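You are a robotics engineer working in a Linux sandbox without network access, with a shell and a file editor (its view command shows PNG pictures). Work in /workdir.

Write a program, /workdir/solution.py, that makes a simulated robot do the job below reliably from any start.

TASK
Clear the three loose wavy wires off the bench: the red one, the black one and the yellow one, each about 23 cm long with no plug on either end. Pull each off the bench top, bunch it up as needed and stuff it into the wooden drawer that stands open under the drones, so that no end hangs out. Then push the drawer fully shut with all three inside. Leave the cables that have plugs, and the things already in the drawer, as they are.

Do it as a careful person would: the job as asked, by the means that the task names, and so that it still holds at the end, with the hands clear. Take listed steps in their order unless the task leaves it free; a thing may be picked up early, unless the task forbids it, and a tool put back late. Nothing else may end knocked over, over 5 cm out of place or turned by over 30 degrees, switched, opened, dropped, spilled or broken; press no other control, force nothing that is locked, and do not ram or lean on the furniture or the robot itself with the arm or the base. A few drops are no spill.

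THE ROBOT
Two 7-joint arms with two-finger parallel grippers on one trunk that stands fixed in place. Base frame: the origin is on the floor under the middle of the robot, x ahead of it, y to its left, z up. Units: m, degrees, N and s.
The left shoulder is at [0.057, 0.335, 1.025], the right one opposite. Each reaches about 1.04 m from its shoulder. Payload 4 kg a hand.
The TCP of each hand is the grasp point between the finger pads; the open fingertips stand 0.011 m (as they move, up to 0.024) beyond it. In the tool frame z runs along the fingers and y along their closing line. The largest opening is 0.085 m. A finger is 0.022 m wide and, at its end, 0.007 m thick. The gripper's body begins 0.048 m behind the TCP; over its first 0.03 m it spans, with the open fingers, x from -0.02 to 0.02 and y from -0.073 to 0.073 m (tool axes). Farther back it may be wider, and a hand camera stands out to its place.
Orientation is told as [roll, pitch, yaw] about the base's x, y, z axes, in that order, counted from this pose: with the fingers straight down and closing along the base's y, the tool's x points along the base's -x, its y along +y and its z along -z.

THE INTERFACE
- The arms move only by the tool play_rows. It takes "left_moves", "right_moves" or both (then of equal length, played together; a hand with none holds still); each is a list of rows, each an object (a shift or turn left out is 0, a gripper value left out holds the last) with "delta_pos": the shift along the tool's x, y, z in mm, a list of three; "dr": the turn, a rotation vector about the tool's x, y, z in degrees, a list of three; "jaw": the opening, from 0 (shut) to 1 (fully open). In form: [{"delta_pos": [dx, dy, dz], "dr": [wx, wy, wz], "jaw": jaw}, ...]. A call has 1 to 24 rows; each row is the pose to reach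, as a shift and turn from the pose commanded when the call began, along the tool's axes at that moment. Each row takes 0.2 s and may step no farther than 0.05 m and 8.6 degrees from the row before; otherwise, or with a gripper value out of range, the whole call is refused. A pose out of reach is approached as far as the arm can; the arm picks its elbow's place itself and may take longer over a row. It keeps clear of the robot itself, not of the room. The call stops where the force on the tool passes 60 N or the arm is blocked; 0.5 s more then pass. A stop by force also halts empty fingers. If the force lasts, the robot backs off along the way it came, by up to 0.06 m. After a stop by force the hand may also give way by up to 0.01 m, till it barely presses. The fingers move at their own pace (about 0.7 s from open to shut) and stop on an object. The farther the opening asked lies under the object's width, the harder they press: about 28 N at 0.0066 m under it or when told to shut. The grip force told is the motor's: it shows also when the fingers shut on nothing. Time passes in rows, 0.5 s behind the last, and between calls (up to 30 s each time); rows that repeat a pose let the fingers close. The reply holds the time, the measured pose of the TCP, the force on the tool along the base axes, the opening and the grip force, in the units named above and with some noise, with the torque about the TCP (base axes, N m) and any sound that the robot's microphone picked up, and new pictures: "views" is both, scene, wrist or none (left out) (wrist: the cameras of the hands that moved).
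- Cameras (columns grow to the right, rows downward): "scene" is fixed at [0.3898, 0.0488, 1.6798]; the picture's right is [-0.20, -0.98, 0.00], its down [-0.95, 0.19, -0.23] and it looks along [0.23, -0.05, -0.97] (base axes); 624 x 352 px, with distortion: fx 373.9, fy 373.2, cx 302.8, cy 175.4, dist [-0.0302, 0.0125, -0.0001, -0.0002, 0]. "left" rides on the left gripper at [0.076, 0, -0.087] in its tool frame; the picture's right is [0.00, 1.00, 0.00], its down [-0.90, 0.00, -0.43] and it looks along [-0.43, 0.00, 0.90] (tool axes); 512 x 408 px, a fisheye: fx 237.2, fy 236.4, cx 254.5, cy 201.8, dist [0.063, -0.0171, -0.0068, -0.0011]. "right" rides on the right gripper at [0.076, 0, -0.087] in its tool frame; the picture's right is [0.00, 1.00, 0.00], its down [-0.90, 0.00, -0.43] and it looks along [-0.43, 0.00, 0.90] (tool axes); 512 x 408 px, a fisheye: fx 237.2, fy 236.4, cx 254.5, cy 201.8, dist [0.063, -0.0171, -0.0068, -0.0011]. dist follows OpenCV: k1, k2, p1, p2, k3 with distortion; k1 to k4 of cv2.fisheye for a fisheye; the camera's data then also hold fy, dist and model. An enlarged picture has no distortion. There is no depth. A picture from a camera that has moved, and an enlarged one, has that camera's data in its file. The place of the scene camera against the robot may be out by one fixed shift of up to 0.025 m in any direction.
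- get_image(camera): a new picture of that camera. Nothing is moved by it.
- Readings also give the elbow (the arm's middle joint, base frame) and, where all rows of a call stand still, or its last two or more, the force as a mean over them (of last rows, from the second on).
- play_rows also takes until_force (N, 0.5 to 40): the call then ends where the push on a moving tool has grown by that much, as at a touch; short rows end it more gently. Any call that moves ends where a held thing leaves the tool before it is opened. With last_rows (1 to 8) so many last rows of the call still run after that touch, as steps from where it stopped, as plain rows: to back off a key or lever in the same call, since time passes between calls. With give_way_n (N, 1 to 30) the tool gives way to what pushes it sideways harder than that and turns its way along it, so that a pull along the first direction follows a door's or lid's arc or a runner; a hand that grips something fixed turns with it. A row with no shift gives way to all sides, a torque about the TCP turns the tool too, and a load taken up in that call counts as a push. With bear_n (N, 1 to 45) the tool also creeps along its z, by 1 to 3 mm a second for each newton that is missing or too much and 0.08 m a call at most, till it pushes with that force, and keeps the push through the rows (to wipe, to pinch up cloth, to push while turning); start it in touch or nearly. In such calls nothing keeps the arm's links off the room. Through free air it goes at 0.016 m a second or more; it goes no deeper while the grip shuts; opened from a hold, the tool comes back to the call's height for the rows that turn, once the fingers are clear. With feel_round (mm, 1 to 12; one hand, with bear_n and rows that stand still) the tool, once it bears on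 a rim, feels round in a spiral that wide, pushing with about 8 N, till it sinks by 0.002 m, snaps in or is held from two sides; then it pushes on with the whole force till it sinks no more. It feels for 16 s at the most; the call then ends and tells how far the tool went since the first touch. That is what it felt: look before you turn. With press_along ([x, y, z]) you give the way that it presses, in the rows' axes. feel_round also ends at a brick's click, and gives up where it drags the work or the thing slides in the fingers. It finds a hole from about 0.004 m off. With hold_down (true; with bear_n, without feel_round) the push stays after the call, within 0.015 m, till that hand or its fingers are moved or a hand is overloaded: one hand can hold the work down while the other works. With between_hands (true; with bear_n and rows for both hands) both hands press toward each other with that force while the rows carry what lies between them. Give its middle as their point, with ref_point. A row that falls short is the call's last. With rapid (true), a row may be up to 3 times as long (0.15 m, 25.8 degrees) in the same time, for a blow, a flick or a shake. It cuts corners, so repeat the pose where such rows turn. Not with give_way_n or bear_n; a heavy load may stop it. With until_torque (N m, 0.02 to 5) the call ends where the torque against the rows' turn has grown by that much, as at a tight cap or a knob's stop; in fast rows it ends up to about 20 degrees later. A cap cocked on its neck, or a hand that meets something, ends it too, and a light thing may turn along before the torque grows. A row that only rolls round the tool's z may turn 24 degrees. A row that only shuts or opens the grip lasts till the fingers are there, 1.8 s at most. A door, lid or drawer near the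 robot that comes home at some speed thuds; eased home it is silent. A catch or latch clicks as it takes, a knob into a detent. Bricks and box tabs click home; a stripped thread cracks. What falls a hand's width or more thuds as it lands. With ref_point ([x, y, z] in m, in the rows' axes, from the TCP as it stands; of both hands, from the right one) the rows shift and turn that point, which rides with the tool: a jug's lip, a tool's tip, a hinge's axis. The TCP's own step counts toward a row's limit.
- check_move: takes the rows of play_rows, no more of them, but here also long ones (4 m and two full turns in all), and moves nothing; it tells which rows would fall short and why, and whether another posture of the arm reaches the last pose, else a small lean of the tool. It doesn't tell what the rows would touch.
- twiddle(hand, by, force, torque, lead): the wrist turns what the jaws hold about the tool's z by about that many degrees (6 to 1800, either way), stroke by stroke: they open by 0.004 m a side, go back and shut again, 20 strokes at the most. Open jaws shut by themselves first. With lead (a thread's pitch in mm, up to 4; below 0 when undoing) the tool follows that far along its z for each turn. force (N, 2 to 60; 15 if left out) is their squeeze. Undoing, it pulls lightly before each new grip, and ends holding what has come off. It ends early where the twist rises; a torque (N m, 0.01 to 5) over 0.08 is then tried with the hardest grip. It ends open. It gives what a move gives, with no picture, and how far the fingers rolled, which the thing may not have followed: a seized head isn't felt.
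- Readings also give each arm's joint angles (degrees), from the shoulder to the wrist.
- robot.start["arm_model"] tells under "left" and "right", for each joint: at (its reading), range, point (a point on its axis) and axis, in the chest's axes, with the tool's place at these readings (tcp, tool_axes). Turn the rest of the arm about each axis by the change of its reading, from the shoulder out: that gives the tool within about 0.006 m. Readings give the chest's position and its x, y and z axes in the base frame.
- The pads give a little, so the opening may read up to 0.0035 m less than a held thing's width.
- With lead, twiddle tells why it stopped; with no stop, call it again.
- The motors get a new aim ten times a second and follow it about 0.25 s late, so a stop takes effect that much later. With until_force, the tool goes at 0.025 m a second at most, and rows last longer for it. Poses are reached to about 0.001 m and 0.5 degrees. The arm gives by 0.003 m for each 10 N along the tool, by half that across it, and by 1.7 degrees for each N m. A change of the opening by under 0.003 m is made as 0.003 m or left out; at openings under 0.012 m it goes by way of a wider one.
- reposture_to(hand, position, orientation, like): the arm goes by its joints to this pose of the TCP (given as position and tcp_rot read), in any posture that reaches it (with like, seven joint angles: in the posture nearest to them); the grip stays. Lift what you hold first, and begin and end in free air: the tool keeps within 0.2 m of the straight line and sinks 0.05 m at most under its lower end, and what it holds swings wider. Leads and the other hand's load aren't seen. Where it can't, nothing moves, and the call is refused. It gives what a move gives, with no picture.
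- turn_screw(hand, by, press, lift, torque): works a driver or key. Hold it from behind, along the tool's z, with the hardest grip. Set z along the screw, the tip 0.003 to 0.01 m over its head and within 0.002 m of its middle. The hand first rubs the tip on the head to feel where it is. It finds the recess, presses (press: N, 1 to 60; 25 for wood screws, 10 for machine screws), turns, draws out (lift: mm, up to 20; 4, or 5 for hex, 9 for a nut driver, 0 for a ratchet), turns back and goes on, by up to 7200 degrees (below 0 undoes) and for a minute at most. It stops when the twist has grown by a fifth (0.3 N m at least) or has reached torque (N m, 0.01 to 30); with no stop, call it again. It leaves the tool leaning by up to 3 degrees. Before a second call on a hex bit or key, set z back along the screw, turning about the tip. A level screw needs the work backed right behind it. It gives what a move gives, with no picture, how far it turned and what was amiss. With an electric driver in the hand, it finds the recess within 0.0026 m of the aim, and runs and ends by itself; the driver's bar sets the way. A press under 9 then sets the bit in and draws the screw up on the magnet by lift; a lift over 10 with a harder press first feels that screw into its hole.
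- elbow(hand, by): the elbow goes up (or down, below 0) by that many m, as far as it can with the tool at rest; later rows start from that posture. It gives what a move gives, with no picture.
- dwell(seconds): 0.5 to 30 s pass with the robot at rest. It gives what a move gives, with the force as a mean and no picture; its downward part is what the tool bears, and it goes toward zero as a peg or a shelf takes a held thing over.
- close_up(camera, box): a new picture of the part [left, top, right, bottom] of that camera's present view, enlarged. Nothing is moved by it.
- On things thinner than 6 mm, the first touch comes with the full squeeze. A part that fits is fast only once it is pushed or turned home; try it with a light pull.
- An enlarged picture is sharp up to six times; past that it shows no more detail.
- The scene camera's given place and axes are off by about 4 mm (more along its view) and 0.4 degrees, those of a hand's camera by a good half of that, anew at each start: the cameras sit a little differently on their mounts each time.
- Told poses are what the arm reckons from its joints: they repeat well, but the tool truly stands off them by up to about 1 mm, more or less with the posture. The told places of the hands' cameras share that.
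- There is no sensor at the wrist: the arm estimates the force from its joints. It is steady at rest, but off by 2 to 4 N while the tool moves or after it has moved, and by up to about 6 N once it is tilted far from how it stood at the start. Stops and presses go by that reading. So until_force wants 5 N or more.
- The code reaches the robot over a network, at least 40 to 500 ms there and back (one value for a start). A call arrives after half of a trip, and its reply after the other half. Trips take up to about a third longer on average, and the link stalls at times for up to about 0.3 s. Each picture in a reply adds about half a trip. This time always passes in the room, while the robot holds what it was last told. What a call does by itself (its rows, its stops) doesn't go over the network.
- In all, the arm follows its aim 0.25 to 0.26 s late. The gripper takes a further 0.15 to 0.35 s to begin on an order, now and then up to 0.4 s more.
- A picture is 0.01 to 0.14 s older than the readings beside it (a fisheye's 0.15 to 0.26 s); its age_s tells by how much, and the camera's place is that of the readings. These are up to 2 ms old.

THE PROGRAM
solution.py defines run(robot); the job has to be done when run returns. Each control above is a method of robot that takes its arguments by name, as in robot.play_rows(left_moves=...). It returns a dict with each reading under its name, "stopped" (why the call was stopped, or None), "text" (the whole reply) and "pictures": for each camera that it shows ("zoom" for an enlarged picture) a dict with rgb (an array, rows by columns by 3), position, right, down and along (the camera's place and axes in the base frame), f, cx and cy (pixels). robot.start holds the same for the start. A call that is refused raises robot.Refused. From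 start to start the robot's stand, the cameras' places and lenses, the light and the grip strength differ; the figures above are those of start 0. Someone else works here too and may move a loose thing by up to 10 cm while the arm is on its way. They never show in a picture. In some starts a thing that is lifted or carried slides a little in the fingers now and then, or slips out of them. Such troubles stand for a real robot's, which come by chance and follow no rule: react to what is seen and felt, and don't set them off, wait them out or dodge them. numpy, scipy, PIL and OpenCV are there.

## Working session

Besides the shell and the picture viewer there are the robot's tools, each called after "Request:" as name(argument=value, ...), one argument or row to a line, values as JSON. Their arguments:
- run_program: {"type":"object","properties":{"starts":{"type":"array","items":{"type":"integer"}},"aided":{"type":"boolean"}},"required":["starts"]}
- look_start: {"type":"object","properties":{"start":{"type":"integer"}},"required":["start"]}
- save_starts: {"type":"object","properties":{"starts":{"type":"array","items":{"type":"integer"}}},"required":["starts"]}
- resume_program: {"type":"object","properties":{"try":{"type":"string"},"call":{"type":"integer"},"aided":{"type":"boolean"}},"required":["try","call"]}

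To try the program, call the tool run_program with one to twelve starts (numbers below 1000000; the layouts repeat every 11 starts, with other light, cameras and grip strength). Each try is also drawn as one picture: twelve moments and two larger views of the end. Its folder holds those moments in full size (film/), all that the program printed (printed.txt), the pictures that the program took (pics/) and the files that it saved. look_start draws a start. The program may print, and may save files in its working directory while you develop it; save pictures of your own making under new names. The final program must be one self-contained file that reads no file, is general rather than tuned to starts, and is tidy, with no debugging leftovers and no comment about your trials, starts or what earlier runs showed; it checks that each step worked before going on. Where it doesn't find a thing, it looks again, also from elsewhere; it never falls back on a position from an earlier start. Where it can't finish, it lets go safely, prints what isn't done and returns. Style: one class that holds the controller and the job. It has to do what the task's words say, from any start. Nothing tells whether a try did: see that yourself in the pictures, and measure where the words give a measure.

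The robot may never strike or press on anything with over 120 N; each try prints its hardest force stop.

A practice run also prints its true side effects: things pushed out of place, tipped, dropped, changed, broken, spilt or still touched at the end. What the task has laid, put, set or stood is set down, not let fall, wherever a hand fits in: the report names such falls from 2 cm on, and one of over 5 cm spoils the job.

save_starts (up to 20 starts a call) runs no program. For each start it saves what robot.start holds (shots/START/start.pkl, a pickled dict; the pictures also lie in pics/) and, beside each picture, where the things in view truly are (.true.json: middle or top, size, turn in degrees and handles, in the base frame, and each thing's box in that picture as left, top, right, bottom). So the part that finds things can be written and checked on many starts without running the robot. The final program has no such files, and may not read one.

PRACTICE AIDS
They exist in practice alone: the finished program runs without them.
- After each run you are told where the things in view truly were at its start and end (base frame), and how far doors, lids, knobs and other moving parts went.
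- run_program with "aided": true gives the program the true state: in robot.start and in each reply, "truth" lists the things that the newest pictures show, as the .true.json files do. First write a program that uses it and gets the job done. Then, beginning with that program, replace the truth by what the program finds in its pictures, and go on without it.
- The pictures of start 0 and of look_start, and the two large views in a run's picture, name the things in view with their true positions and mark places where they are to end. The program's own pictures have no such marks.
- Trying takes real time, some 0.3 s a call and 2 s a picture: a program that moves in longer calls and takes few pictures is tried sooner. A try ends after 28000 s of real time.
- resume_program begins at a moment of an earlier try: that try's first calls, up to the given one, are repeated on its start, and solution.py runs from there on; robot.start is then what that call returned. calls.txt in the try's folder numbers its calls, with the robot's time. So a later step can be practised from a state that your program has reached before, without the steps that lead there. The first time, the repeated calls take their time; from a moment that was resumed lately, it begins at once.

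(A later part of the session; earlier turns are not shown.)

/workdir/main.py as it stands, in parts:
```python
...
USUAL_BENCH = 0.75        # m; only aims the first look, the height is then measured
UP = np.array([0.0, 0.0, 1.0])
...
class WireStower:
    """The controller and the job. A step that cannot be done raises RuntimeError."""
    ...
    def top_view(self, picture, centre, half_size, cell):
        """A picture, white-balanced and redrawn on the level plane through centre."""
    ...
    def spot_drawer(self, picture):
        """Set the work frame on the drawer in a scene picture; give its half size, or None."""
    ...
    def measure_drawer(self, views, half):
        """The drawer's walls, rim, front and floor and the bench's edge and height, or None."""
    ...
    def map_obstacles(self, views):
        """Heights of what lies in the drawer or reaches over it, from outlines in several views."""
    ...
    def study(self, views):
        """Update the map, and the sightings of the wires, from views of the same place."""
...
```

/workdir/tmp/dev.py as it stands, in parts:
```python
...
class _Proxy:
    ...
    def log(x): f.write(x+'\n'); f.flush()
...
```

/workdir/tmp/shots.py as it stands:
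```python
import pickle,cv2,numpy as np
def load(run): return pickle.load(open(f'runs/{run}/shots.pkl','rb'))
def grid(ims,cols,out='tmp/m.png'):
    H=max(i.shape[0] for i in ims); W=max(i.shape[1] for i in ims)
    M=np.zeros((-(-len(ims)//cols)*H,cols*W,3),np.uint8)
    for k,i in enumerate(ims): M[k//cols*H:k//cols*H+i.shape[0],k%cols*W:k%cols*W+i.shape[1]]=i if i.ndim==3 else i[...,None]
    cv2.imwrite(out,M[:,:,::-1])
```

Request:
run_program(
  starts=[19,20,21,22,23,24],
)

```text
start 19: the program ran to its end; ended at 289 s after 101 calls; force stops 0; side effects: none; picture: runs/009_start19/film.png
truly, at the start (base frame, m): spare red lead middle [0.934, 0.339, 0.762]; lead drawer middle [0.665, -0.054, 0.657], slid to 0.3 (shut 0.0, open 0.32); spare black lead middle [0.983, 0.289, 0.762]; spare yellow lead middle [1.033, 0.24, 0.762]; blue drone motor one middle [0.648, -0.154, 0.908], turned to -0.0 degrees (shut 0.0, open 360.0); skid drone motor three middle [0.691, -0.453, 0.901], turned to 0.0 degrees (shut 0.0, open 360.0); adapter cord middle [0.641, -0.349, 0.766]; two-pin plug middle [0.582, -0.408, 0.767], turned -131.0 degrees; grey battery plug middle [0.712, -0.254, 0.764], turned 138.0 degrees; grey battery black lead middle [0.752, -0.221, 0.766]; grey battery red lead middle [0.756, -0.226, 0.766]; mains adapter middle [0.673, -0.435, 0.775], turned 91.0 degrees; blue drone motor four middle [0.787, -0.453, 0.927], turned to -0.0 degrees (shut 0.0, open 360.0); black wire reel middle [0.513, -0.143, 0.647], turned -135.0 degrees; blue-armed drone middle [0.86, -0.263, 0.88], turned -135.0 degrees; red wire reel middle [0.576, -0.079, 0.647], turned -135.0 degrees
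truly, at the end (base frame, m): lead drawer middle [0.877, -0.266, 0.657], slid to 0.0 (shut 0.0, open 0.32); blue drone motor one middle [0.648, -0.154, 0.908], turned to -0.0 degrees (shut 0.0, open 360.0); red battery plug middle [0.843, -0.142, 0.764], turned -101.0 degrees; blue drone motor two middle [0.935, -0.07, 0.882], turned to 0.0 degrees (shut 0.0, open 360.0); blue battery middle [0.929, -0.089, 0.773], turned 131.0 degrees; slim battery middle [0.951, -0.062, 0.777], turned 123.0 degrees; grey battery middle [0.83, -0.192, 0.77], turned 38.0 degrees; red battery red lead middle [0.903, -0.142, 0.766]; red battery black lead middle [0.899, -0.148, 0.766]; grey battery black lead middle [0.752, -0.221, 0.766]; grey battery red lead middle [0.756, -0.226, 0.766]; big battery middle [0.991, -0.062, 0.778], turned 117.0 degrees; grey battery plug middle [0.712, -0.254, 0.764], turned 138.0 degrees; long usb cable middle [1.046, 0.059, 0.779]; black pigtail lead middle [0.82, -0.236, 0.762]; green-label battery middle [1.025, -0.032, 0.775], turned 123.0 degrees
truly, parts that move: lead drawer slides from 0 (shut) to 320 (open) mm: 300 at the start, -0 to 300 on the way, 0 at the end; blue drone motor one turns from 0 (shut) to 360 (open) degrees: -0 at the start, -0 to -0 on the way, -0 at the end; skid drone motor three turns from 0 (shut) to 360 (open) degrees: 0 at the start, 0 to 0 on the way, 0 at the end; blue drone motor four turns from 0 (shut) to 360 (open) degrees: -0 at the start, -0 to -0 on the way, -0 at the end; printer power key slides from 0 (shut) to 2 (open) mm: -0 at the start, -0 to -0 on the way, -0 at the end; printer preheat key slides from 0 (shut) to 2 (open) mm: -0 at the start, -0 to -0 on the way, -0 at the end; printer start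 key slides from 0 (shut) to 2 (open) mm: -0 at the start, -0 to -0 on the way, -0 at the end; blue drone motor two turns from 0 (shut) to 360 (open) degrees: 0 at the start, 0 to 0 on the way, 0 at the end
All three wires are in the shut drawer.

start 20: the program ran to its end; ended at 241 s after 100 calls; force stops 0; side effects: none; picture: runs/009_start20/film.png
truly, at the start (base frame, m): spare red lead middle [0.898, 0.374, 0.762]; lead drawer middle [0.629, -0.019, 0.657], slid to 0.3 (shut 0.0, open 0.32); spare black lead middle [0.948, 0.324, 0.762]; spare yellow lead middle [0.997, 0.275, 0.762]; blue drone motor one middle [0.612, -0.119, 0.908], turned to -0.0 degrees (shut 0.0, open 360.0); skid drone motor three middle [0.655, -0.418, 0.901], turned to 0.0 degrees (shut 0.0, open 360.0); adapter cord middle [0.605, -0.314, 0.766]; grey battery plug middle [0.677, -0.219, 0.764], turned 138.0 degrees; two-pin plug middle [0.547, -0.372, 0.767], turned -131.0 degrees; grey battery black lead middle [0.717, -0.185, 0.766]; grey battery red lead middle [0.721, -0.191, 0.766]; blue drone motor four middle [0.751, -0.418, 0.927], turned to -0.0 degrees (shut 0.0, open 360.0); mains adapter middle [0.637, -0.4, 0.775], turned 91.0 degrees; blue-armed drone middle [0.824, -0.228, 0.88], turned -135.0 degrees; black pigtail lead middle [0.785, -0.201, 0.762]; grey battery middle [0.795, -0.157, 0.77], turned 38.0 degrees
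truly, at the end (base frame, m): lead drawer middle [0.841, -0.231, 0.657], slid to 0.0 (shut 0.0, open 0.32); blue drone motor one middle [0.612, -0.119, 0.908], turned to -0.0 degrees (shut 0.0, open 360.0); red battery plug middle [0.807, -0.107, 0.764], turned -101.0 degrees; blue drone motor two middle [0.9, -0.034, 0.882], turned to 0.0 degrees (shut 0.0, open 360.0); blue battery middle [0.894, -0.053, 0.773], turned 131.0 degrees; slim battery middle [0.916, -0.026, 0.777], turned 123.0 degrees; red battery red lead middle [0.868, -0.107, 0.766]; grey battery middle [0.795, -0.157, 0.77], turned 38.0 degrees; red battery black lead middle [0.864, -0.113, 0.766]; grey battery black lead middle [0.717, -0.185, 0.766]; skid drone motor three middle [0.655, -0.418, 0.901], turned to 0.0 degrees (shut 0.0, open 360.0); grey battery red lead middle [0.721, -0.191, 0.766]; big battery middle [0.955, -0.027, 0.778], turned 117.0 degrees; printer power key middle [0.339, -0.535, 0.784], slid to -0.0 (shut 0.0, open 0.002); two-pin plug middle [0.547, -0.372, 0.767], turned -131.0 degrees; grey battery plug middle [0.677, -0.219, 0.764], turned 138.0 degrees
truly, parts that move: lead drawer slides from 0 (shut) to 320 (open) mm: 300 at the start, -0 to 300 on the way, 0 at the end; blue drone motor one turns from 0 (shut) to 360 (open) degrees: -0 at the start, -0 to -0 on the way, -0 at the end; skid drone motor three turns from 0 (shut) to 360 (open) degrees: 0 at the start, 0 to 0 on the way, 0 at the end; blue drone motor four turns from 0 (shut) to 360 (open) degrees: -0 at the start, -0 to -0 on the way, -0 at the end; printer power key slides from 0 (shut) to 2 (open) mm: -0 at the start, -0 to -0 on the way, -0 at the end; printer preheat key slides from 0 (shut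) to 2 (open) mm: -0 at the start, -0 to -0 on the way, -0 at the end; blue drone motor two turns from 0 (shut) to 360 (open) degrees: 0 at the start, 0 to 0 on the way, 0 at the end; black drone motor one turns from 0 (shut) to 360 (open) degrees: -0 at the start, -0 to -0 on the way, -0 at the end
All three wires are in the shut drawer.

start 21: the program ran to its end; ended at 284 s after 114 calls; force stops 0; side effects: none; picture: runs/009_start21/film.png
truly, at the start (base frame, m): spare red lead middle [0.898, 0.303, 0.762]; lead drawer middle [0.629, -0.089, 0.657], slid to 0.3 (shut 0.0, open 0.32); spare black lead middle [0.948, 0.254, 0.762]; spare yellow lead middle [0.997, 0.204, 0.762]; blue drone motor one middle [0.612, -0.19, 0.908], turned to -0.0 degrees (shut 0.0, open 360.0); grey battery plug middle [0.677, -0.289, 0.764], turned 138.0 degrees; adapter cord middle [0.605, -0.385, 0.766]; grey battery black lead middle [0.717, -0.256, 0.766]; skid drone motor three middle [0.655, -0.489, 0.901], turned to 0.0 degrees (shut 0.0, open 360.0); grey battery red lead middle [0.721, -0.261, 0.766]; two-pin plug middle [0.547, -0.443, 0.767], turned -131.0 degrees; blue-armed drone middle [0.824, -0.298, 0.88], turned -135.0 degrees; mains adapter middle [0.637, -0.471, 0.775], turned 91.0 degrees; blue drone motor four middle [0.751, -0.489, 0.927], turned to -0.0 degrees (shut 0.0, open 360.0); black pigtail lead middle [0.785, -0.272, 0.762]; grey battery middle [0.795, -0.228, 0.77], turned 38.0 degrees
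truly, at the end (base frame, m): lead drawer middle [0.841, -0.302, 0.657], slid to 0.0 (shut 0.0, open 0.32); blue drone motor one middle [0.612, -0.19, 0.908], turned to -0.0 degrees (shut 0.0, open 360.0); red battery plug middle [0.807, -0.177, 0.764], turned -101.0 degrees; blue drone motor two middle [0.9, -0.105, 0.882], turned to 0.0 degrees (shut 0.0, open 360.0); blue battery middle [0.894, -0.124, 0.773], turned 131.0 degrees; slim battery middle [0.916, -0.097, 0.777], turned 123.0 degrees; grey battery middle [0.795, -0.228, 0.77], turned 38.0 degrees; red battery red lead middle [0.868, -0.178, 0.766]; grey battery black lead middle [0.717, -0.256, 0.766]; red battery black lead middle [0.864, -0.184, 0.766]; grey battery red lead middle [0.721, -0.261, 0.766]; big battery middle [0.955, -0.098, 0.778], turned 117.0 degrees; skid drone motor three middle [0.655, -0.489, 0.901], turned to 0.0 degrees (shut 0.0, open 360.0); grey battery plug middle [0.677, -0.289, 0.764], turned 138.0 degrees; long usb cable middle [1.01, 0.024, 0.779]; black pigtail lead middle [0.785, -0.272, 0.762]
truly, parts that move: lead drawer slides from 0 (shut) to 320 (open) mm: 300 at the start, -0 to 300 on the way, 0 at the end; blue drone motor one turns from 0 (shut) to 360 (open) degrees: -0 at the start, -0 to -0 on the way, -0 at the end; skid drone motor three turns from 0 (shut) to 360 (open) degrees: 0 at the start, 0 to 0 on the way, 0 at the end; blue drone motor four turns from 0 (shut) to 360 (open) degrees: -0 at the start, -0 to -0 on the way, -0 at the end; printer power key slides from 0 (shut) to 2 (open) mm: -0 at the start, -0 to -0 on the way, -0 at the end; blue drone motor two turns from 0 (shut) to 360 (open) degrees: 0 at the start, 0 to 0 on the way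, 0 at the end; black drone motor one turns from 0 (shut) to 360 (open) degrees: -0 at the start, -0 to -0 on the way, -0 at the end; tool drawer slides from 0 (shut) to 320 (open) mm: 0 at the start, 0 to 0 on the way, 0 at the end
All three wires are in the shut drawer.

start 22: the program ran to its end; ended at 366 s after 125 calls; force stops 0; side effects: spare black lead on the floor; picture: runs/009_start22/film.png
truly, at the start (base frame, m): spare red lead middle [0.898, 0.374, 0.762]; lead drawer middle [0.629, -0.019, 0.657], slid to 0.3 (shut 0.0, open 0.32); spare black lead middle [0.948, 0.324, 0.762]; spare yellow lead middle [0.997, 0.275, 0.762]; blue drone motor one middle [0.612, -0.119, 0.908], turned to -0.0 degrees (shut 0.0, open 360.0); grey battery plug middle [0.677, -0.219, 0.764], turned 138.0 degrees; adapter cord middle [0.605, -0.314, 0.766]; grey battery black lead middle [0.717, -0.185, 0.766]; grey battery red lead middle [0.721, -0.191, 0.766]; two-pin plug middle [0.547, -0.372, 0.767], turned -131.0 degrees; skid drone motor three middle [0.655, -0.418, 0.901], turned to 0.0 degrees (shut 0.0, open 360.0); blue-armed drone middle [0.824, -0.228, 0.88], turned -135.0 degrees; black wire reel middle [0.477, -0.107, 0.647], turned -135.0 degrees; mains adapter middle [0.637, -0.4, 0.775], turned 91.0 degrees; black pigtail lead middle [0.785, -0.201, 0.762]; grey battery middle [0.795, -0.157, 0.77], turned 38.0 degrees
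truly, at the end (base frame, m): spare red lead middle [0.727, 0.025, 0.637]; lead drawer middle [0.629, -0.019, 0.657], slid to 0.3 (shut 0.0, open 0.32); spare yellow lead middle [0.728, 0.024, 0.639]; blue drone motor one middle [0.612, -0.119, 0.908], turned to -0.0 degrees (shut 0.0, open 360.0); blue landing foot middle [0.64, 0.084, 0.65], turned -135.0 degrees; green landing foot middle [0.689, 0.133, 0.65], turned -135.0 degrees; red landing foot middle [0.59, 0.034, 0.65], turned -135.0 degrees; blue drone motor two middle [0.9, -0.034, 0.882], turned to 0.0 degrees (shut 0.0, open 360.0); red battery plug middle [0.807, -0.107, 0.764], turned -101.0 degrees; red wire reel middle [0.541, -0.044, 0.647], turned -135.0 degrees; blue battery middle [0.894, -0.053, 0.773], turned 131.0 degrees; slim battery middle [0.916, -0.026, 0.777], turned 123.0 degrees; skid drone motor three middle [0.655, -0.418, 0.901], turned to 0.0 degrees (shut 0.0, open 360.0); grey battery black lead middle [0.717, -0.185, 0.766]; grey battery middle [0.795, -0.157, 0.77], turned 38.0 degrees; grey battery red lead middle [0.721, -0.191, 0.766]
truly, parts that move: lead drawer slides from 0 (shut) to 320 (open) mm: 300 at the start, 300 to 300 on the way, 300 at the end; blue drone motor one turns from 0 (shut) to 360 (open) degrees: -0 at the start, -0 to -0 on the way, -0 at the end; skid drone motor three turns from 0 (shut) to 360 (open) degrees: 0 at the start, 0 to 0 on the way, 0 at the end; printer power key slides from 0 (shut) to 2 (open) mm: -0 at the start, -0 to -0 on the way, -0 at the end; printer preheat key slides from 0 (shut) to 2 (open) mm: -0 at the start, -0 to -0 on the way, -0 at the end; blue drone motor four turns from 0 (shut) to 360 (open) degrees: -0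 at the start, -0 to -0 on the way, -0 at the end; blue drone motor two turns from 0 (shut) to 360 (open) degrees: 0 at the start, 0 to 0 on the way, 0 at the end; black drone motor one turns from 0 (shut) to 360 (open) degrees: -0 at the start, -0 to -0 on the way, -0 at the end
The black wire is nowhere to be seen.
The red wire is nowhere to be seen.
Not done: the red wire is not in the drawer; the black wire is not in the drawer; the drawer is not shut.

start 23: the program ran to its end; ended at 307 s after 148 calls; force stops 0; side effects: none; picture: runs/009_start23/film.png
truly, at the start (base frame, m): spare red lead middle [0.898, 0.303, 0.762]; lead drawer middle [0.629, -0.089, 0.657], slid to 0.3 (shut 0.0, open 0.32); spare black lead middle [0.948, 0.254, 0.762]; spare yellow lead middle [0.997, 0.204, 0.762]; blue drone motor one middle [0.612, -0.19, 0.908], turned to -0.0 degrees (shut 0.0, open 360.0); grey battery plug middle [0.677, -0.289, 0.764], turned 138.0 degrees; adapter cord middle [0.605, -0.385, 0.766]; grey battery black lead middle [0.717, -0.256, 0.766]; grey battery red lead middle [0.721, -0.261, 0.766]; two-pin plug middle [0.547, -0.443, 0.767], turned -131.0 degrees; skid drone motor three middle [0.655, -0.489, 0.901], turned to 0.0 degrees (shut 0.0, open 360.0); black wire reel middle [0.477, -0.178, 0.647], turned -135.0 degrees; red wire reel middle [0.541, -0.114, 0.647], turned -135.0 degrees; blue-armed drone middle [0.824, -0.298, 0.88], turned -135.0 degrees; mains adapter middle [0.637, -0.471, 0.775], turned 91.0 degrees; grey battery middle [0.795, -0.228, 0.77], turned 38.0 degrees
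truly, at the end (base frame, m): spare red lead middle [0.78, -0.058, 0.644]; lead drawer middle [0.629, -0.089, 0.657], slid to 0.3 (shut 0.0, open 0.32); spare black lead middle [0.741, -0.066, 0.644]; spare yellow lead middle [0.717, -0.05, 0.637]; blue landing foot middle [0.64, 0.013, 0.65], turned -135.0 degrees; blue drone motor one middle [0.612, -0.19, 0.908], turned to -0.0 degrees (shut 0.0, open 360.0); green landing foot middle [0.689, 0.062, 0.65], turned -135.0 degrees; red landing foot middle [0.59, -0.037, 0.65], turned -135.0 degrees; red wire reel middle [0.541, -0.114, 0.647], turned -135.0 degrees; blue drone motor two middle [0.9, -0.105, 0.882], turned to 0.0 degrees (shut 0.0, open 360.0); red battery plug middle [0.807, -0.177, 0.764], turned -101.0 degrees; blue battery middle [0.894, -0.124, 0.773], turned 131.0 degrees; slim battery middle [0.916, -0.097, 0.777], turned 123.0 degrees; grey battery black lead middle [0.717, -0.256, 0.766]; grey battery middle [0.795, -0.228, 0.77], turned 38.0 degrees; grey battery red lead middle [0.721, -0.261, 0.766]
truly, parts that move: lead drawer slides from 0 (shut) to 320 (open) mm: 300 at the start, 300 to 300 on the way, 300 at the end; blue drone motor one turns from 0 (shut) to 360 (open) degrees: -0 at the start, -0 to -0 on the way, -0 at the end; skid drone motor three turns from 0 (shut) to 360 (open) degrees: 0 at the start, 0 to 0 on the way, 0 at the end; printer power key slides from 0 (shut) to 2 (open) mm: -0 at the start, -0 to -0 on the way, -0 at the end; blue drone motor four turns from 0 (shut) to 360 (open) degrees: -0 at the start, -0 to -0 on the way, -0 at the end; printer preheat key slides from 0 (shut) to 2 (open) mm: -0 at the start, -0 to -0 on the way, -0 at the end; blue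 drone motor two turns from 0 (shut) to 360 (open) degrees: 0 at the start, 0 to 0 on the way, 0 at the end; black drone motor one turns from 0 (shut) to 360 (open) degrees: -0 at the start, -0 to -0 on the way, -0 at the end
The red wire could not be brought into the drawer.
Not done: the red wire is not in the drawer; the drawer is not shut.

start 24: the program ran to its end; ended at 253 s after 100 calls; force stops 0; side effects: none; picture: runs/009_start24/film.png
truly, at the start (base frame, m): spare red lead middle [0.934, 0.339, 0.762]; lead drawer middle [0.665, -0.054, 0.657], slid to 0.3 (shut 0.0, open 0.32); spare black lead middle [0.983, 0.289, 0.762]; spare yellow lead middle [1.033, 0.24, 0.762]; blue drone motor one middle [0.648, -0.154, 0.908], turned to -0.0 degrees (shut 0.0, open 360.0); adapter cord middle [0.641, -0.349, 0.766]; grey battery plug middle [0.712, -0.254, 0.764], turned 138.0 degrees; two-pin plug middle [0.582, -0.408, 0.767], turned -131.0 degrees; grey battery black lead middle [0.752, -0.221, 0.766]; grey battery red lead middle [0.756, -0.226, 0.766]; black wire reel middle [0.513, -0.143, 0.647], turned -135.0 degrees; skid drone motor three middle [0.691, -0.453, 0.901], turned to 0.0 degrees (shut 0.0, open 360.0); red wire reel middle [0.576, -0.079, 0.647], turned -135.0 degrees; mains adapter middle [0.673, -0.435, 0.775], turned 91.0 degrees; black pigtail lead middle [0.82, -0.236, 0.762]; grey battery middle [0.83, -0.192, 0.77], turned 38.0 degrees
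truly, at the end (base frame, m): lead drawer middle [0.877, -0.266, 0.657], slid to 0.0 (shut 0.0, open 0.32); blue drone motor one middle [0.648, -0.154, 0.908], turned to -0.0 degrees (shut 0.0, open 360.0); red battery plug middle [0.843, -0.142, 0.764], turned -101.0 degrees; blue drone motor two middle [0.935, -0.07, 0.882], turned to 0.0 degrees (shut 0.0, open 360.0); blue battery middle [0.929, -0.089, 0.773], turned 131.0 degrees; slim battery middle [0.951, -0.062, 0.777], turned 123.0 degrees; grey battery middle [0.83, -0.192, 0.77], turned 38.0 degrees; red battery red lead middle [0.903, -0.142, 0.766]; grey battery black lead middle [0.752, -0.221, 0.766]; red battery black lead middle [0.899, -0.148, 0.766]; grey battery red lead middle [0.756, -0.226, 0.766]; big battery middle [0.991, -0.062, 0.778], turned 117.0 degrees; grey battery plug middle [0.712, -0.254, 0.764], turned 138.0 degrees; black pigtail lead middle [0.82, -0.236, 0.762]; long usb cable middle [1.046, 0.059, 0.779]; green-label battery middle [1.025, -0.032, 0.775], turned 123.0 degrees
truly, parts that move: lead drawer slides from 0 (shut) to 320 (open) mm: 300 at the start, -0 to 300 on the way, 0 at the end; blue drone motor one turns from 0 (shut) to 360 (open) degrees: -0 at the start, -0 to -0 on the way, -0 at the end; skid drone motor three turns from 0 (shut) to 360 (open) degrees: 0 at the start, 0 to 0 on the way, 0 at the end; printer power key slides from 0 (shut) to 2 (open) mm: -0 at the start, -0 to -0 on the way, -0 at the end; printer preheat key slides from 0 (shut) to 2 (open) mm: -0 at the start, -0 to -0 on the way, -0 at the end; blue drone motor four turns from 0 (shut) to 360 (open) degrees: -0 at the start, -0 to -0 on the way, -0 at the end; blue drone motor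 two turns from 0 (shut) to 360 (open) degrees: 0 at the start, 0 to 0 on the way, 0 at the end; black drone motor one turns from 0 (shut) to 360 (open) degrees: -0 at the start, -0 to -0 on the way, -0 at the end
All three wires are in the shut drawer.
```

```bash
cd /workdir; python3 tmp/st.py 009; f(){ grep -v "^  #" runs/$1/log.txt | sed 's/array//g; s/ loose=1.0//; s/\[[0-9.]*s\] //' | grep -v "let_go\|^< find\|offset" | cut -c1-170; }; f 009_start22 | sed -n '/stow (black/,$p' | grep -v "sees yellow" | head -40; echo; f 009_start23 | sed -n '1,32p' | grep -v "sees yellow\|sees black"
```

```text
009_start19 bench=0.756 front_top=0.731 rim=0.72 floor=0.634 L 
   h-7/t40 s-13 -> 0.084,-0.026 h-33/t40 off 1 dz+4 True [TRICK slip at [0.25 0.04 0.85] w=0.0] L 
   h-31/t30 s-13 -> 0.084,-0.026 h-33/t40 off 1 dz+0 True dz+1 L IN L 
   h-17/t50 s-13 -> 0.081,-0.034 h-33/t50 off 1 dz+4 True dz+1 L IN L 
   h-28/t64 s-13 -> 0.09,-0.035 h-28/t50 off 1 dz+3 True [TRICK slip at [ 0.4  -0.02  0.86] w=0.0] L 
   h-35/t50 s-12 -> 0.081,-0.024 h-33/t50 off 0 dz+3 True dz+4 L IN IN IN IN All three wires are in the shut drawer.
009_start20 bench=0.76 front_top=0.73 rim=0.719 floor=0.635 L 
   h-4/t30 s-12 -> 0.088,-0.009 h-32/t30 off 2 dz+0 True [TRICK slip at [ 0.09 -0.01  0.84] w=0.0] L IN L 
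   h-15/t40 s-13 -> 0.084,-0.016 h-32/t40 off 2 dz+0 True [TRICK slip at [0.2  0.01 0.86] w=0.0] L 
   h-47/t30 s-14 -> 0.112,0.002 h-137/t30 off 1 dz-3(no touch) True dz+3 L IN L 
   h-19/t55 s-13 -> 0.081,-0.014 h-32/t50 off 3 dz-1 True [TRICK slip at [ 0.42 -0.    0.86] w=0.0] L 
   h-29/t40 s-13 -> 0.084,-0.016 h-32/t40 off 1 dz+0 True dz+2 L IN IN IN IN All three wires are in the shut drawer.
009_start21 bench=0.765 front_top=0.731 rim=0.723 floor=0.639 L 
   h-9/t30 s-13 -> 0.048,0.001 h-29/t30 off 2 dz-5 True [TRICK slip at [0.14 0.03 0.86] w=0.0] L 
   h-19/t30 s-12 -> 0.048,-0.009 h-34/t30 off 2 dz-2(no touch) True dz-4 L IN L 
   h-12/t45 s-13 -> 0.044,0.003 h-29/t40 off 1 dz-5 True [TRICK slip at [0.1  0.01 0.87] w=0.0] L 
   h-28/t30 s-12 -> 0.048,0.001 h-29/t30 off 2 dz-3(no touch) True [TRICK slip at [0.12 0.03 0.82] w=0.0] L 
   h-27/t30 s-13 -> 0.048,0.011 h-29/t30 off 2 dz-2(no touch) True [TRICK slip at [0.09 0.01 0.82] w=0.0] L IN L 
   h-22/t60 s-13 -> 0.04,-0.015 h-29/t50 off 2 dz-5 True dz-3 L IN IN IN IN All three wires are in the shut drawer.
009_start22 bench=0.762 front_top=0.738 rim=0.724 floor=0.64 L 
   h-8/t30 s-12 -> 0.058,-0.039 h-35/t30 off 1 dz-2 True dz-4 L IN L 
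   h-13/t40 s-13 -> 0.075,-0.026 h-140/t40 off 3 dz-2 True [TRICK slip at [0.24 0.01 0.86] w=0.0] L L L L L L 
   h-23/t55 s-14 -> 0.085,-0.015 h-135/t40 off 1 dz-2 True [TRICK slip at [ 0.43 -0.03  1.07] w=0.0] L 
   h-33/t50 s-12 -> 0.085,-0.026 h-140/t40 off 2 dz-2 True dz+298(no touch) L 
   h-27/t55 s-13 -> 0.051,-0.034 h-35/t50 off 1 dz-2 True dz-2 L IN L L L L L L L IN The black wire is nowhere to be seen.
Th
009_start23 bench=0.751 front_top=0.725 rim=0.712 floor=0.628 L 
   h-7/t30 s-13 -> 0.068,-0.029 h-35/t30 off 0 dz+9 True dz+11 L L L L L L L L L L L L L L L L L 
   h-15/t45 s-13 -> 0.051,-0.024 h-30/t50 off 0 dz+8 True [TRICK slip at [0.44 0.05 0.85] w=0.0] L 
   h-21/t35 s-13 -> 0.051,-0.024 h-30/t50 off 1 dz+9 True [TRICK slip at [0.45 0.08 0.85] w=0.0] L 
   h-23/t35 s-12 -> 0.058,-0.019 h-35/t30 off 1 dz+9 True [TRICK slip at [0.34 0.04 0.85] w=0.0] L 
   h-34/t30 s-13 -> 0.068,-0.029 h-35/t30 off 0 dz+9 True [TRICK slip at [ 0.07 -0.03  0.81] w=0.0] L IN L 
   h-22/t60 s-13 -> 0.064,-0.007 h-30/t40 off 1 dz+8 True dz+8 L IN IN IN The red wire could not be brought into t
009_start24 bench=0.755 front_top=0.73 rim=0.717 floor=0.633 L 
   h-5/t40 s-13 -> 0.041,-0.014 h-30/t50 off 2 dz+5 True [TRICK slip at [0.15 0.03 0.85] w=0.0] L 
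   h-32/t30 s-13 -> 0.041,-0.014 h-30/t50 off 2 dz-2(no touch) True dz+3 L IN L 
   h-19/t50 s-13 -> 0.054,-0.007 h-30/t40 off 1 dz+5 True [TRICK slip at [ 0.07 -0.    0.87] w=0.0] L IN L 
   h-30/t64 s-14 -> 0.051,-0.024 h-30/t50 off 0 dz+5 True [TRICK slip at [ 0.25 -0.01  0.86] w=0.0] L 
   h-26/t40 s-12 -> 0.044,-0.007 h-30/t40 off 1 dz+5 True dz+6 L IN IN IN IN All three wires are in the shut drawer.
> stow (black)
> look ([0.436 0.023 0.766])
     sees colour=yellow visible=0.984 length=0.249 sunk=0.0 sure=1.0 merit=0.265 box=(([ 0.324, -0.061,  0.764]), ([ 0.548, -0.032,  0.766]))
     sees colour=black visible=1.0 length=0.26 sunk=0.0 sure=1.0 merit=0.28 box=(([0.322, 0.009, 0.762]), ([0.553, 0.039, 0.767]))
< is_stowed False
< plan_grip point=[0.439 0.038 0.765] place=[0.432 0.04  0.787] axes=-12.503 tilt=40.0 span=[-0.129  0.126] depth=0.015 opening=0.028
< plan_lay ([ 0.075 -0.026  0.666], h-140/t40)
< pick True
TRICK slip at [0.24 0.01 0.86] w=0.0
> look ([0.244 0.007 0.762])
     sees colour=red visible=0.676 length=0.203 sunk=1.0 sure=1.0 merit=0.137 box=(([ 0.021, -0.109,  0.638]), ([0.149, 0.022, 0.642]))
     sees colour=yellow visible=0.982 length=0.216 sunk=0.0 sure=1.0 merit=0.232 box=(([ 0.323, -0.06 ,  0.764]), ([ 0.519, -0.032,  0.768]))
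> look ([0.211 0.009 0.724])
     sees colour=yellow visible=0.933 length=0.152 sunk=0.0 sure=0.0 merit=0.152 box=(([ 0.324, -0.055,  0.766]), ([ 0.461, -0.03 ,  0.768]))
     sees colour=red visible=0.771 length=0.249 sunk=1.0 sure=1.0 merit=0.192 box=(([-0.017, -0.113,  0.636]), ([0.148, 0.04 , 0.64 ]))
> look ([ 0.43  -0.03   0.762])
     sees colour=yellow visible=1.0 length=0.252 sunk=0.0 sure=1.0 merit=0.272 box=(([ 0.322, -0.061,  0.766]), ([ 0.549, -0.031,  0.768]))
> look ([ 0.415 -0.17   0.762])
     sees colour=yellow visible=0.906 length=0.252 sunk=0.0 sure=1.0 merit=0.248 box=(([ 0.322, -0.06 ,  0.766]), ([ 0.549, -0.029,  0.77 ]))
> look ([-0.034  0.009  0.64 ])
     sees colour=red visible=1.0 length=0.254 sunk=1.0 sure=1.0 merit=0.254 box=(([-0.023, -0.113,  0.638]), ([0.149, 0.039, 0.64 ]))
> look ([0.57  0.    0.762])
     sees colour=yellow visible=0.931 length=0.23 sunk=0.0 sure=1.0 merit=0.233 box=(([ 0.34 , -0.061,  0.764]), ([ 0.549, -0.03 ,  0.766]))
> stow (yellow)
< is_stowed False
< plan_grip point=[ 0.446 -0.033  0.766] place=[ 0.434 -0.028  0.785] axes=-22.606 tilt=55.0 span=[-0.136  0.138] depth=0.015 opening=0.028
< plan_lay ([ 0.085 -0.015  0.666], h-135/t40)
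< pick True
TRICK slip at [ 0.43 -0.03  1.07] w=0.0
> look ([ 0.434 -0.025  0.762])
     sees colour=yellow visible=0.969 length=0.258 sunk=0.0 sure=1.0 merit=0.27 box=(([ 0.349, -0.105,  0.762]), ([0.553, 0.006, 0.768]))
< is_stowed False
< plan_grip point=[ 0.443 -0.054  0.764] place=[ 0.434 -0.048  0.786] axes=-33.289 tilt=50.0 span=[-0.12   0.133] depth=0.015 opening=0.028
< plan_lay ([ 0.085 -0.026  0.666], h-140/t40)
< pick True
> look ([ 0.434 -0.045  0.762])
     sees colour=yellow visible=1.0 length=0.256 sunk=0.0 sure=1.0 merit=0.276 box=(([ 0.35 , -0.11 ,  0.766]), ([0.548, 0.013, 0.766]))
< is_stowed False
< plan_grip point=[ 0.446 -0.055  0.766] place=[ 0.434 -0.049  0.785] axes=-26.892 tilt=55.0 span=[-0.126  0.126] depth=0.015 opening=0.028
< plan_lay ([ 0.051 -0.034  0.664], h-35/t50)

< measure_drawer left=-0.276 right=0.217 back=-0.138 front=0.188 bench=0.751 front_top=0.725 rim=0.712 floor=0.628
> stow (red)
> look ([0.438 0.105 0.755])
     sees colour=red visible=1.0 length=0.257 sunk=0.0 sure=1.0 merit=0.277 box=(([0.325, 0.09 , 0.754]), ([0.555, 0.121, 0.755]))
     sees colour=black visible=1.0 length=0.259 sunk=0.0 sure=1.0 merit=0.279 box=(([0.324, 0.019, 0.753]), ([0.552, 0.05 , 0.761]))
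     sees colour=yellow visible=0.984 length=0.253 sunk=0.0 sure=1.0 merit=0.269 box=(([ 0.325, -0.051,  0.754]), ([ 0.553, -0.019,  0.755]))
< is_stowed False
< plan_grip point=[0.442 0.12  0.754] place=[0.44  0.12  0.777] axes=-6.607 tilt=30.0 span=[-0.129  0.125] depth=0.015 opening=0.028
< plan_lay ([ 0.068 -0.029  0.654], h-35/t30)
< pick True
> look ([ 0.066 -0.031  0.628])
     sees colour=red visible=1.0 length=0.129 sunk=1.0 sure=0.0 merit=0.129 box=(([ 0.073, -0.078,  0.63 ]), ([ 0.18 , -0.028,  0.639]))
> look ([ 0.124 -0.06   0.632])
     sees colour=red visible=1.0 length=0.129 sunk=1.0 sure=0.0 merit=0.129 box=(([ 0.073, -0.077,  0.63 ]), ([ 0.18 , -0.028,  0.64 ]))
< is_stowed False
< plan_grip point=[ 0.123 -0.066  0.634] place=[ 0.121 -0.065  0.654] axes=-39.027 tilt=30.0 span=[-0.189  0.186] depth=0.015 opening=0.028
< plan_lay None
> look ([ 0.124 -0.059  0.635])
     sees colour=red visible=1.0 length=0.129 sunk=1.0 sure=0.0 merit=0.129 box=(([ 0.073, -0.077,  0.632]), ([ 0.18 , -0.028,  0.642]))
> look ([ 0.124 -0.059  0.636])
     sees colour=red visible=1.0 length=0.129 sunk=1.0 sure=0.0 merit=0.129 box=(([ 0.073, -0.077,  0.632]), ([ 0.18 , -0.026,  0.644]))
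< is_stowed False
< plan_grip point=[ 0.126 -0.068  0.634] place=[ 0.122 -0.065  0.654] axes=-36.082 tilt=35.0 span=[-0.193  0.182] depth=0.015 opening=0.028
< plan_lay None
> look ([ 0.124 -0.058  0.636])
     sees colour=red visible=1.0 length=0.131 sunk=1.0 sure=0.0 merit=0.131 box=(([ 0.071, -0.078,  0.628]), ([ 0.18 , -0.028,  0.637]))
> look ([ 0.123 -0.059  0.632])
     sees colour=red visible=1.0 length=0.128 sunk=1.0 sure=0.0 merit=0.128 box=(([ 0.073, -0.076,  0.632]), ([ 0.18 , -0.027,  0.638]))
< is_stowed False
< plan_grip point=[ 0.126 -0.068  0.634] place=[ 0.123 -0.065  0.654] axes=-36.399 tilt=35.0 span=[-0.194  0.182] depth=0.015 opening=0.028
< plan_lay None
> look ([ 0.124 -0.058  0.635])
```

```bash
cd /workdir; cat > tmp/rp.py <<'EOF'
# offline replay: rebuild survey + looks from a recorded run
import sys,re,pickle,time; sys.path.insert(0,'tmp'); sys.path.insert(0,'.')
import shots as S
from main import *
np.set_printoptions(precision=3,suppress=True,linewidth=200)
def show(v): return (np.clip(v.rgb*220,0,255)*np.where(v.seen,1,0.5)[...,None]+np.where(v.seen[...,None],0,[0,0,60])).astype(np.uint8)
CC={'red':(255,0,255),'black':(0,255,255),'yellow':(0,255,0)}
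def draw(v,ws,off=5):
    im=show(v).copy()
    for w in ws:
        sc=(v.eye[2]-v.z)/(v.eye[2]-w.points[:,2:]); c=(v.eye[:2]+(w.points[:,:2]-v.eye[:2])*sc-v.corner)/v.cell
        for k,q in enumerate(c): cv2.circle(im,(int(q[0]),int(q[1]+off)),1,CC[w.colour] if w.visible[k] else (255,255,255),-1)
    return im
class Replay:
    def __init__(s,run):
        st,s.rec=pickle.load(open(f'runs/{run}/rec.pkl','rb'))
        j=s.j=WireStower(SimpleNamespace(start=st)); half=j.spot_drawer(st['pictures']['scene'])
        pics=[i for i,(n,k,r) in enumerate(s.rec) if k.get('views')]
        s.sv=views=[s.view(i,USUAL_BENCH*UP,(0.7,0.4),0.0015) for i in pics[:4]]
        j.drawer=j.measure_drawer(views,half); j.obstacles=j.map_obstacles(views); j.study(views)
        s.looks=[]; cur=None
        for l in open(f'runs/{run}/log.txt'):
            if l.startswith('> look'): cur=(np.array(re.search(r'\[(.*?)\]',l)[1].split(),float),[]); s.looks.append(cur)
            elif l.startswith('  #') and 'views' in l and cur and len(cur[1])<3: cur[1].append(int(l.split()[0][1:])-1)
    def view(s,i,*a):
        s.j.state=s.rec[i][2]; return s.j.top_view(s.j.state['pictures']['left'],*a)
    def look(s,n):
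        t,idx=s.looks[n]; views=[s.view(i,t,(0.3,0.24),0.001) for i in idx]; s.j.study(views); return views
def ev(v): return (np.clip(np.stack([v.evidence['red'],v.evidence['yellow'],v.evidence['black']],-1)+0.5,0,1)*255).astype(np.uint8)
if __name__=='__main__':
    ims=[]
    for a in sys.argv[1:]:
        run,n,k=a.split(':'); r=Replay(run); views=r.look(int(n)); v=views[int(k)]
        for w in r.j.in_sight.values(): print(a,w.colour,round(w.length,3),w.visible.mean().round(2),w.sure,w.points.min(0),w.points.max(0))
        ims+=[draw(v,r.j.in_sight.values())[60:420,60:540],ev(v)[60:420,60:540]]
    S.grid(ims,2)
EOF
python3 tmp/rp.py 009_start23:1:0 009_start22:-2:0
```

```text
009_start23:1:0 red 0.129 1.0 False [ 0.072 -0.077  0.63 ] [ 0.18  -0.028  0.638]
```

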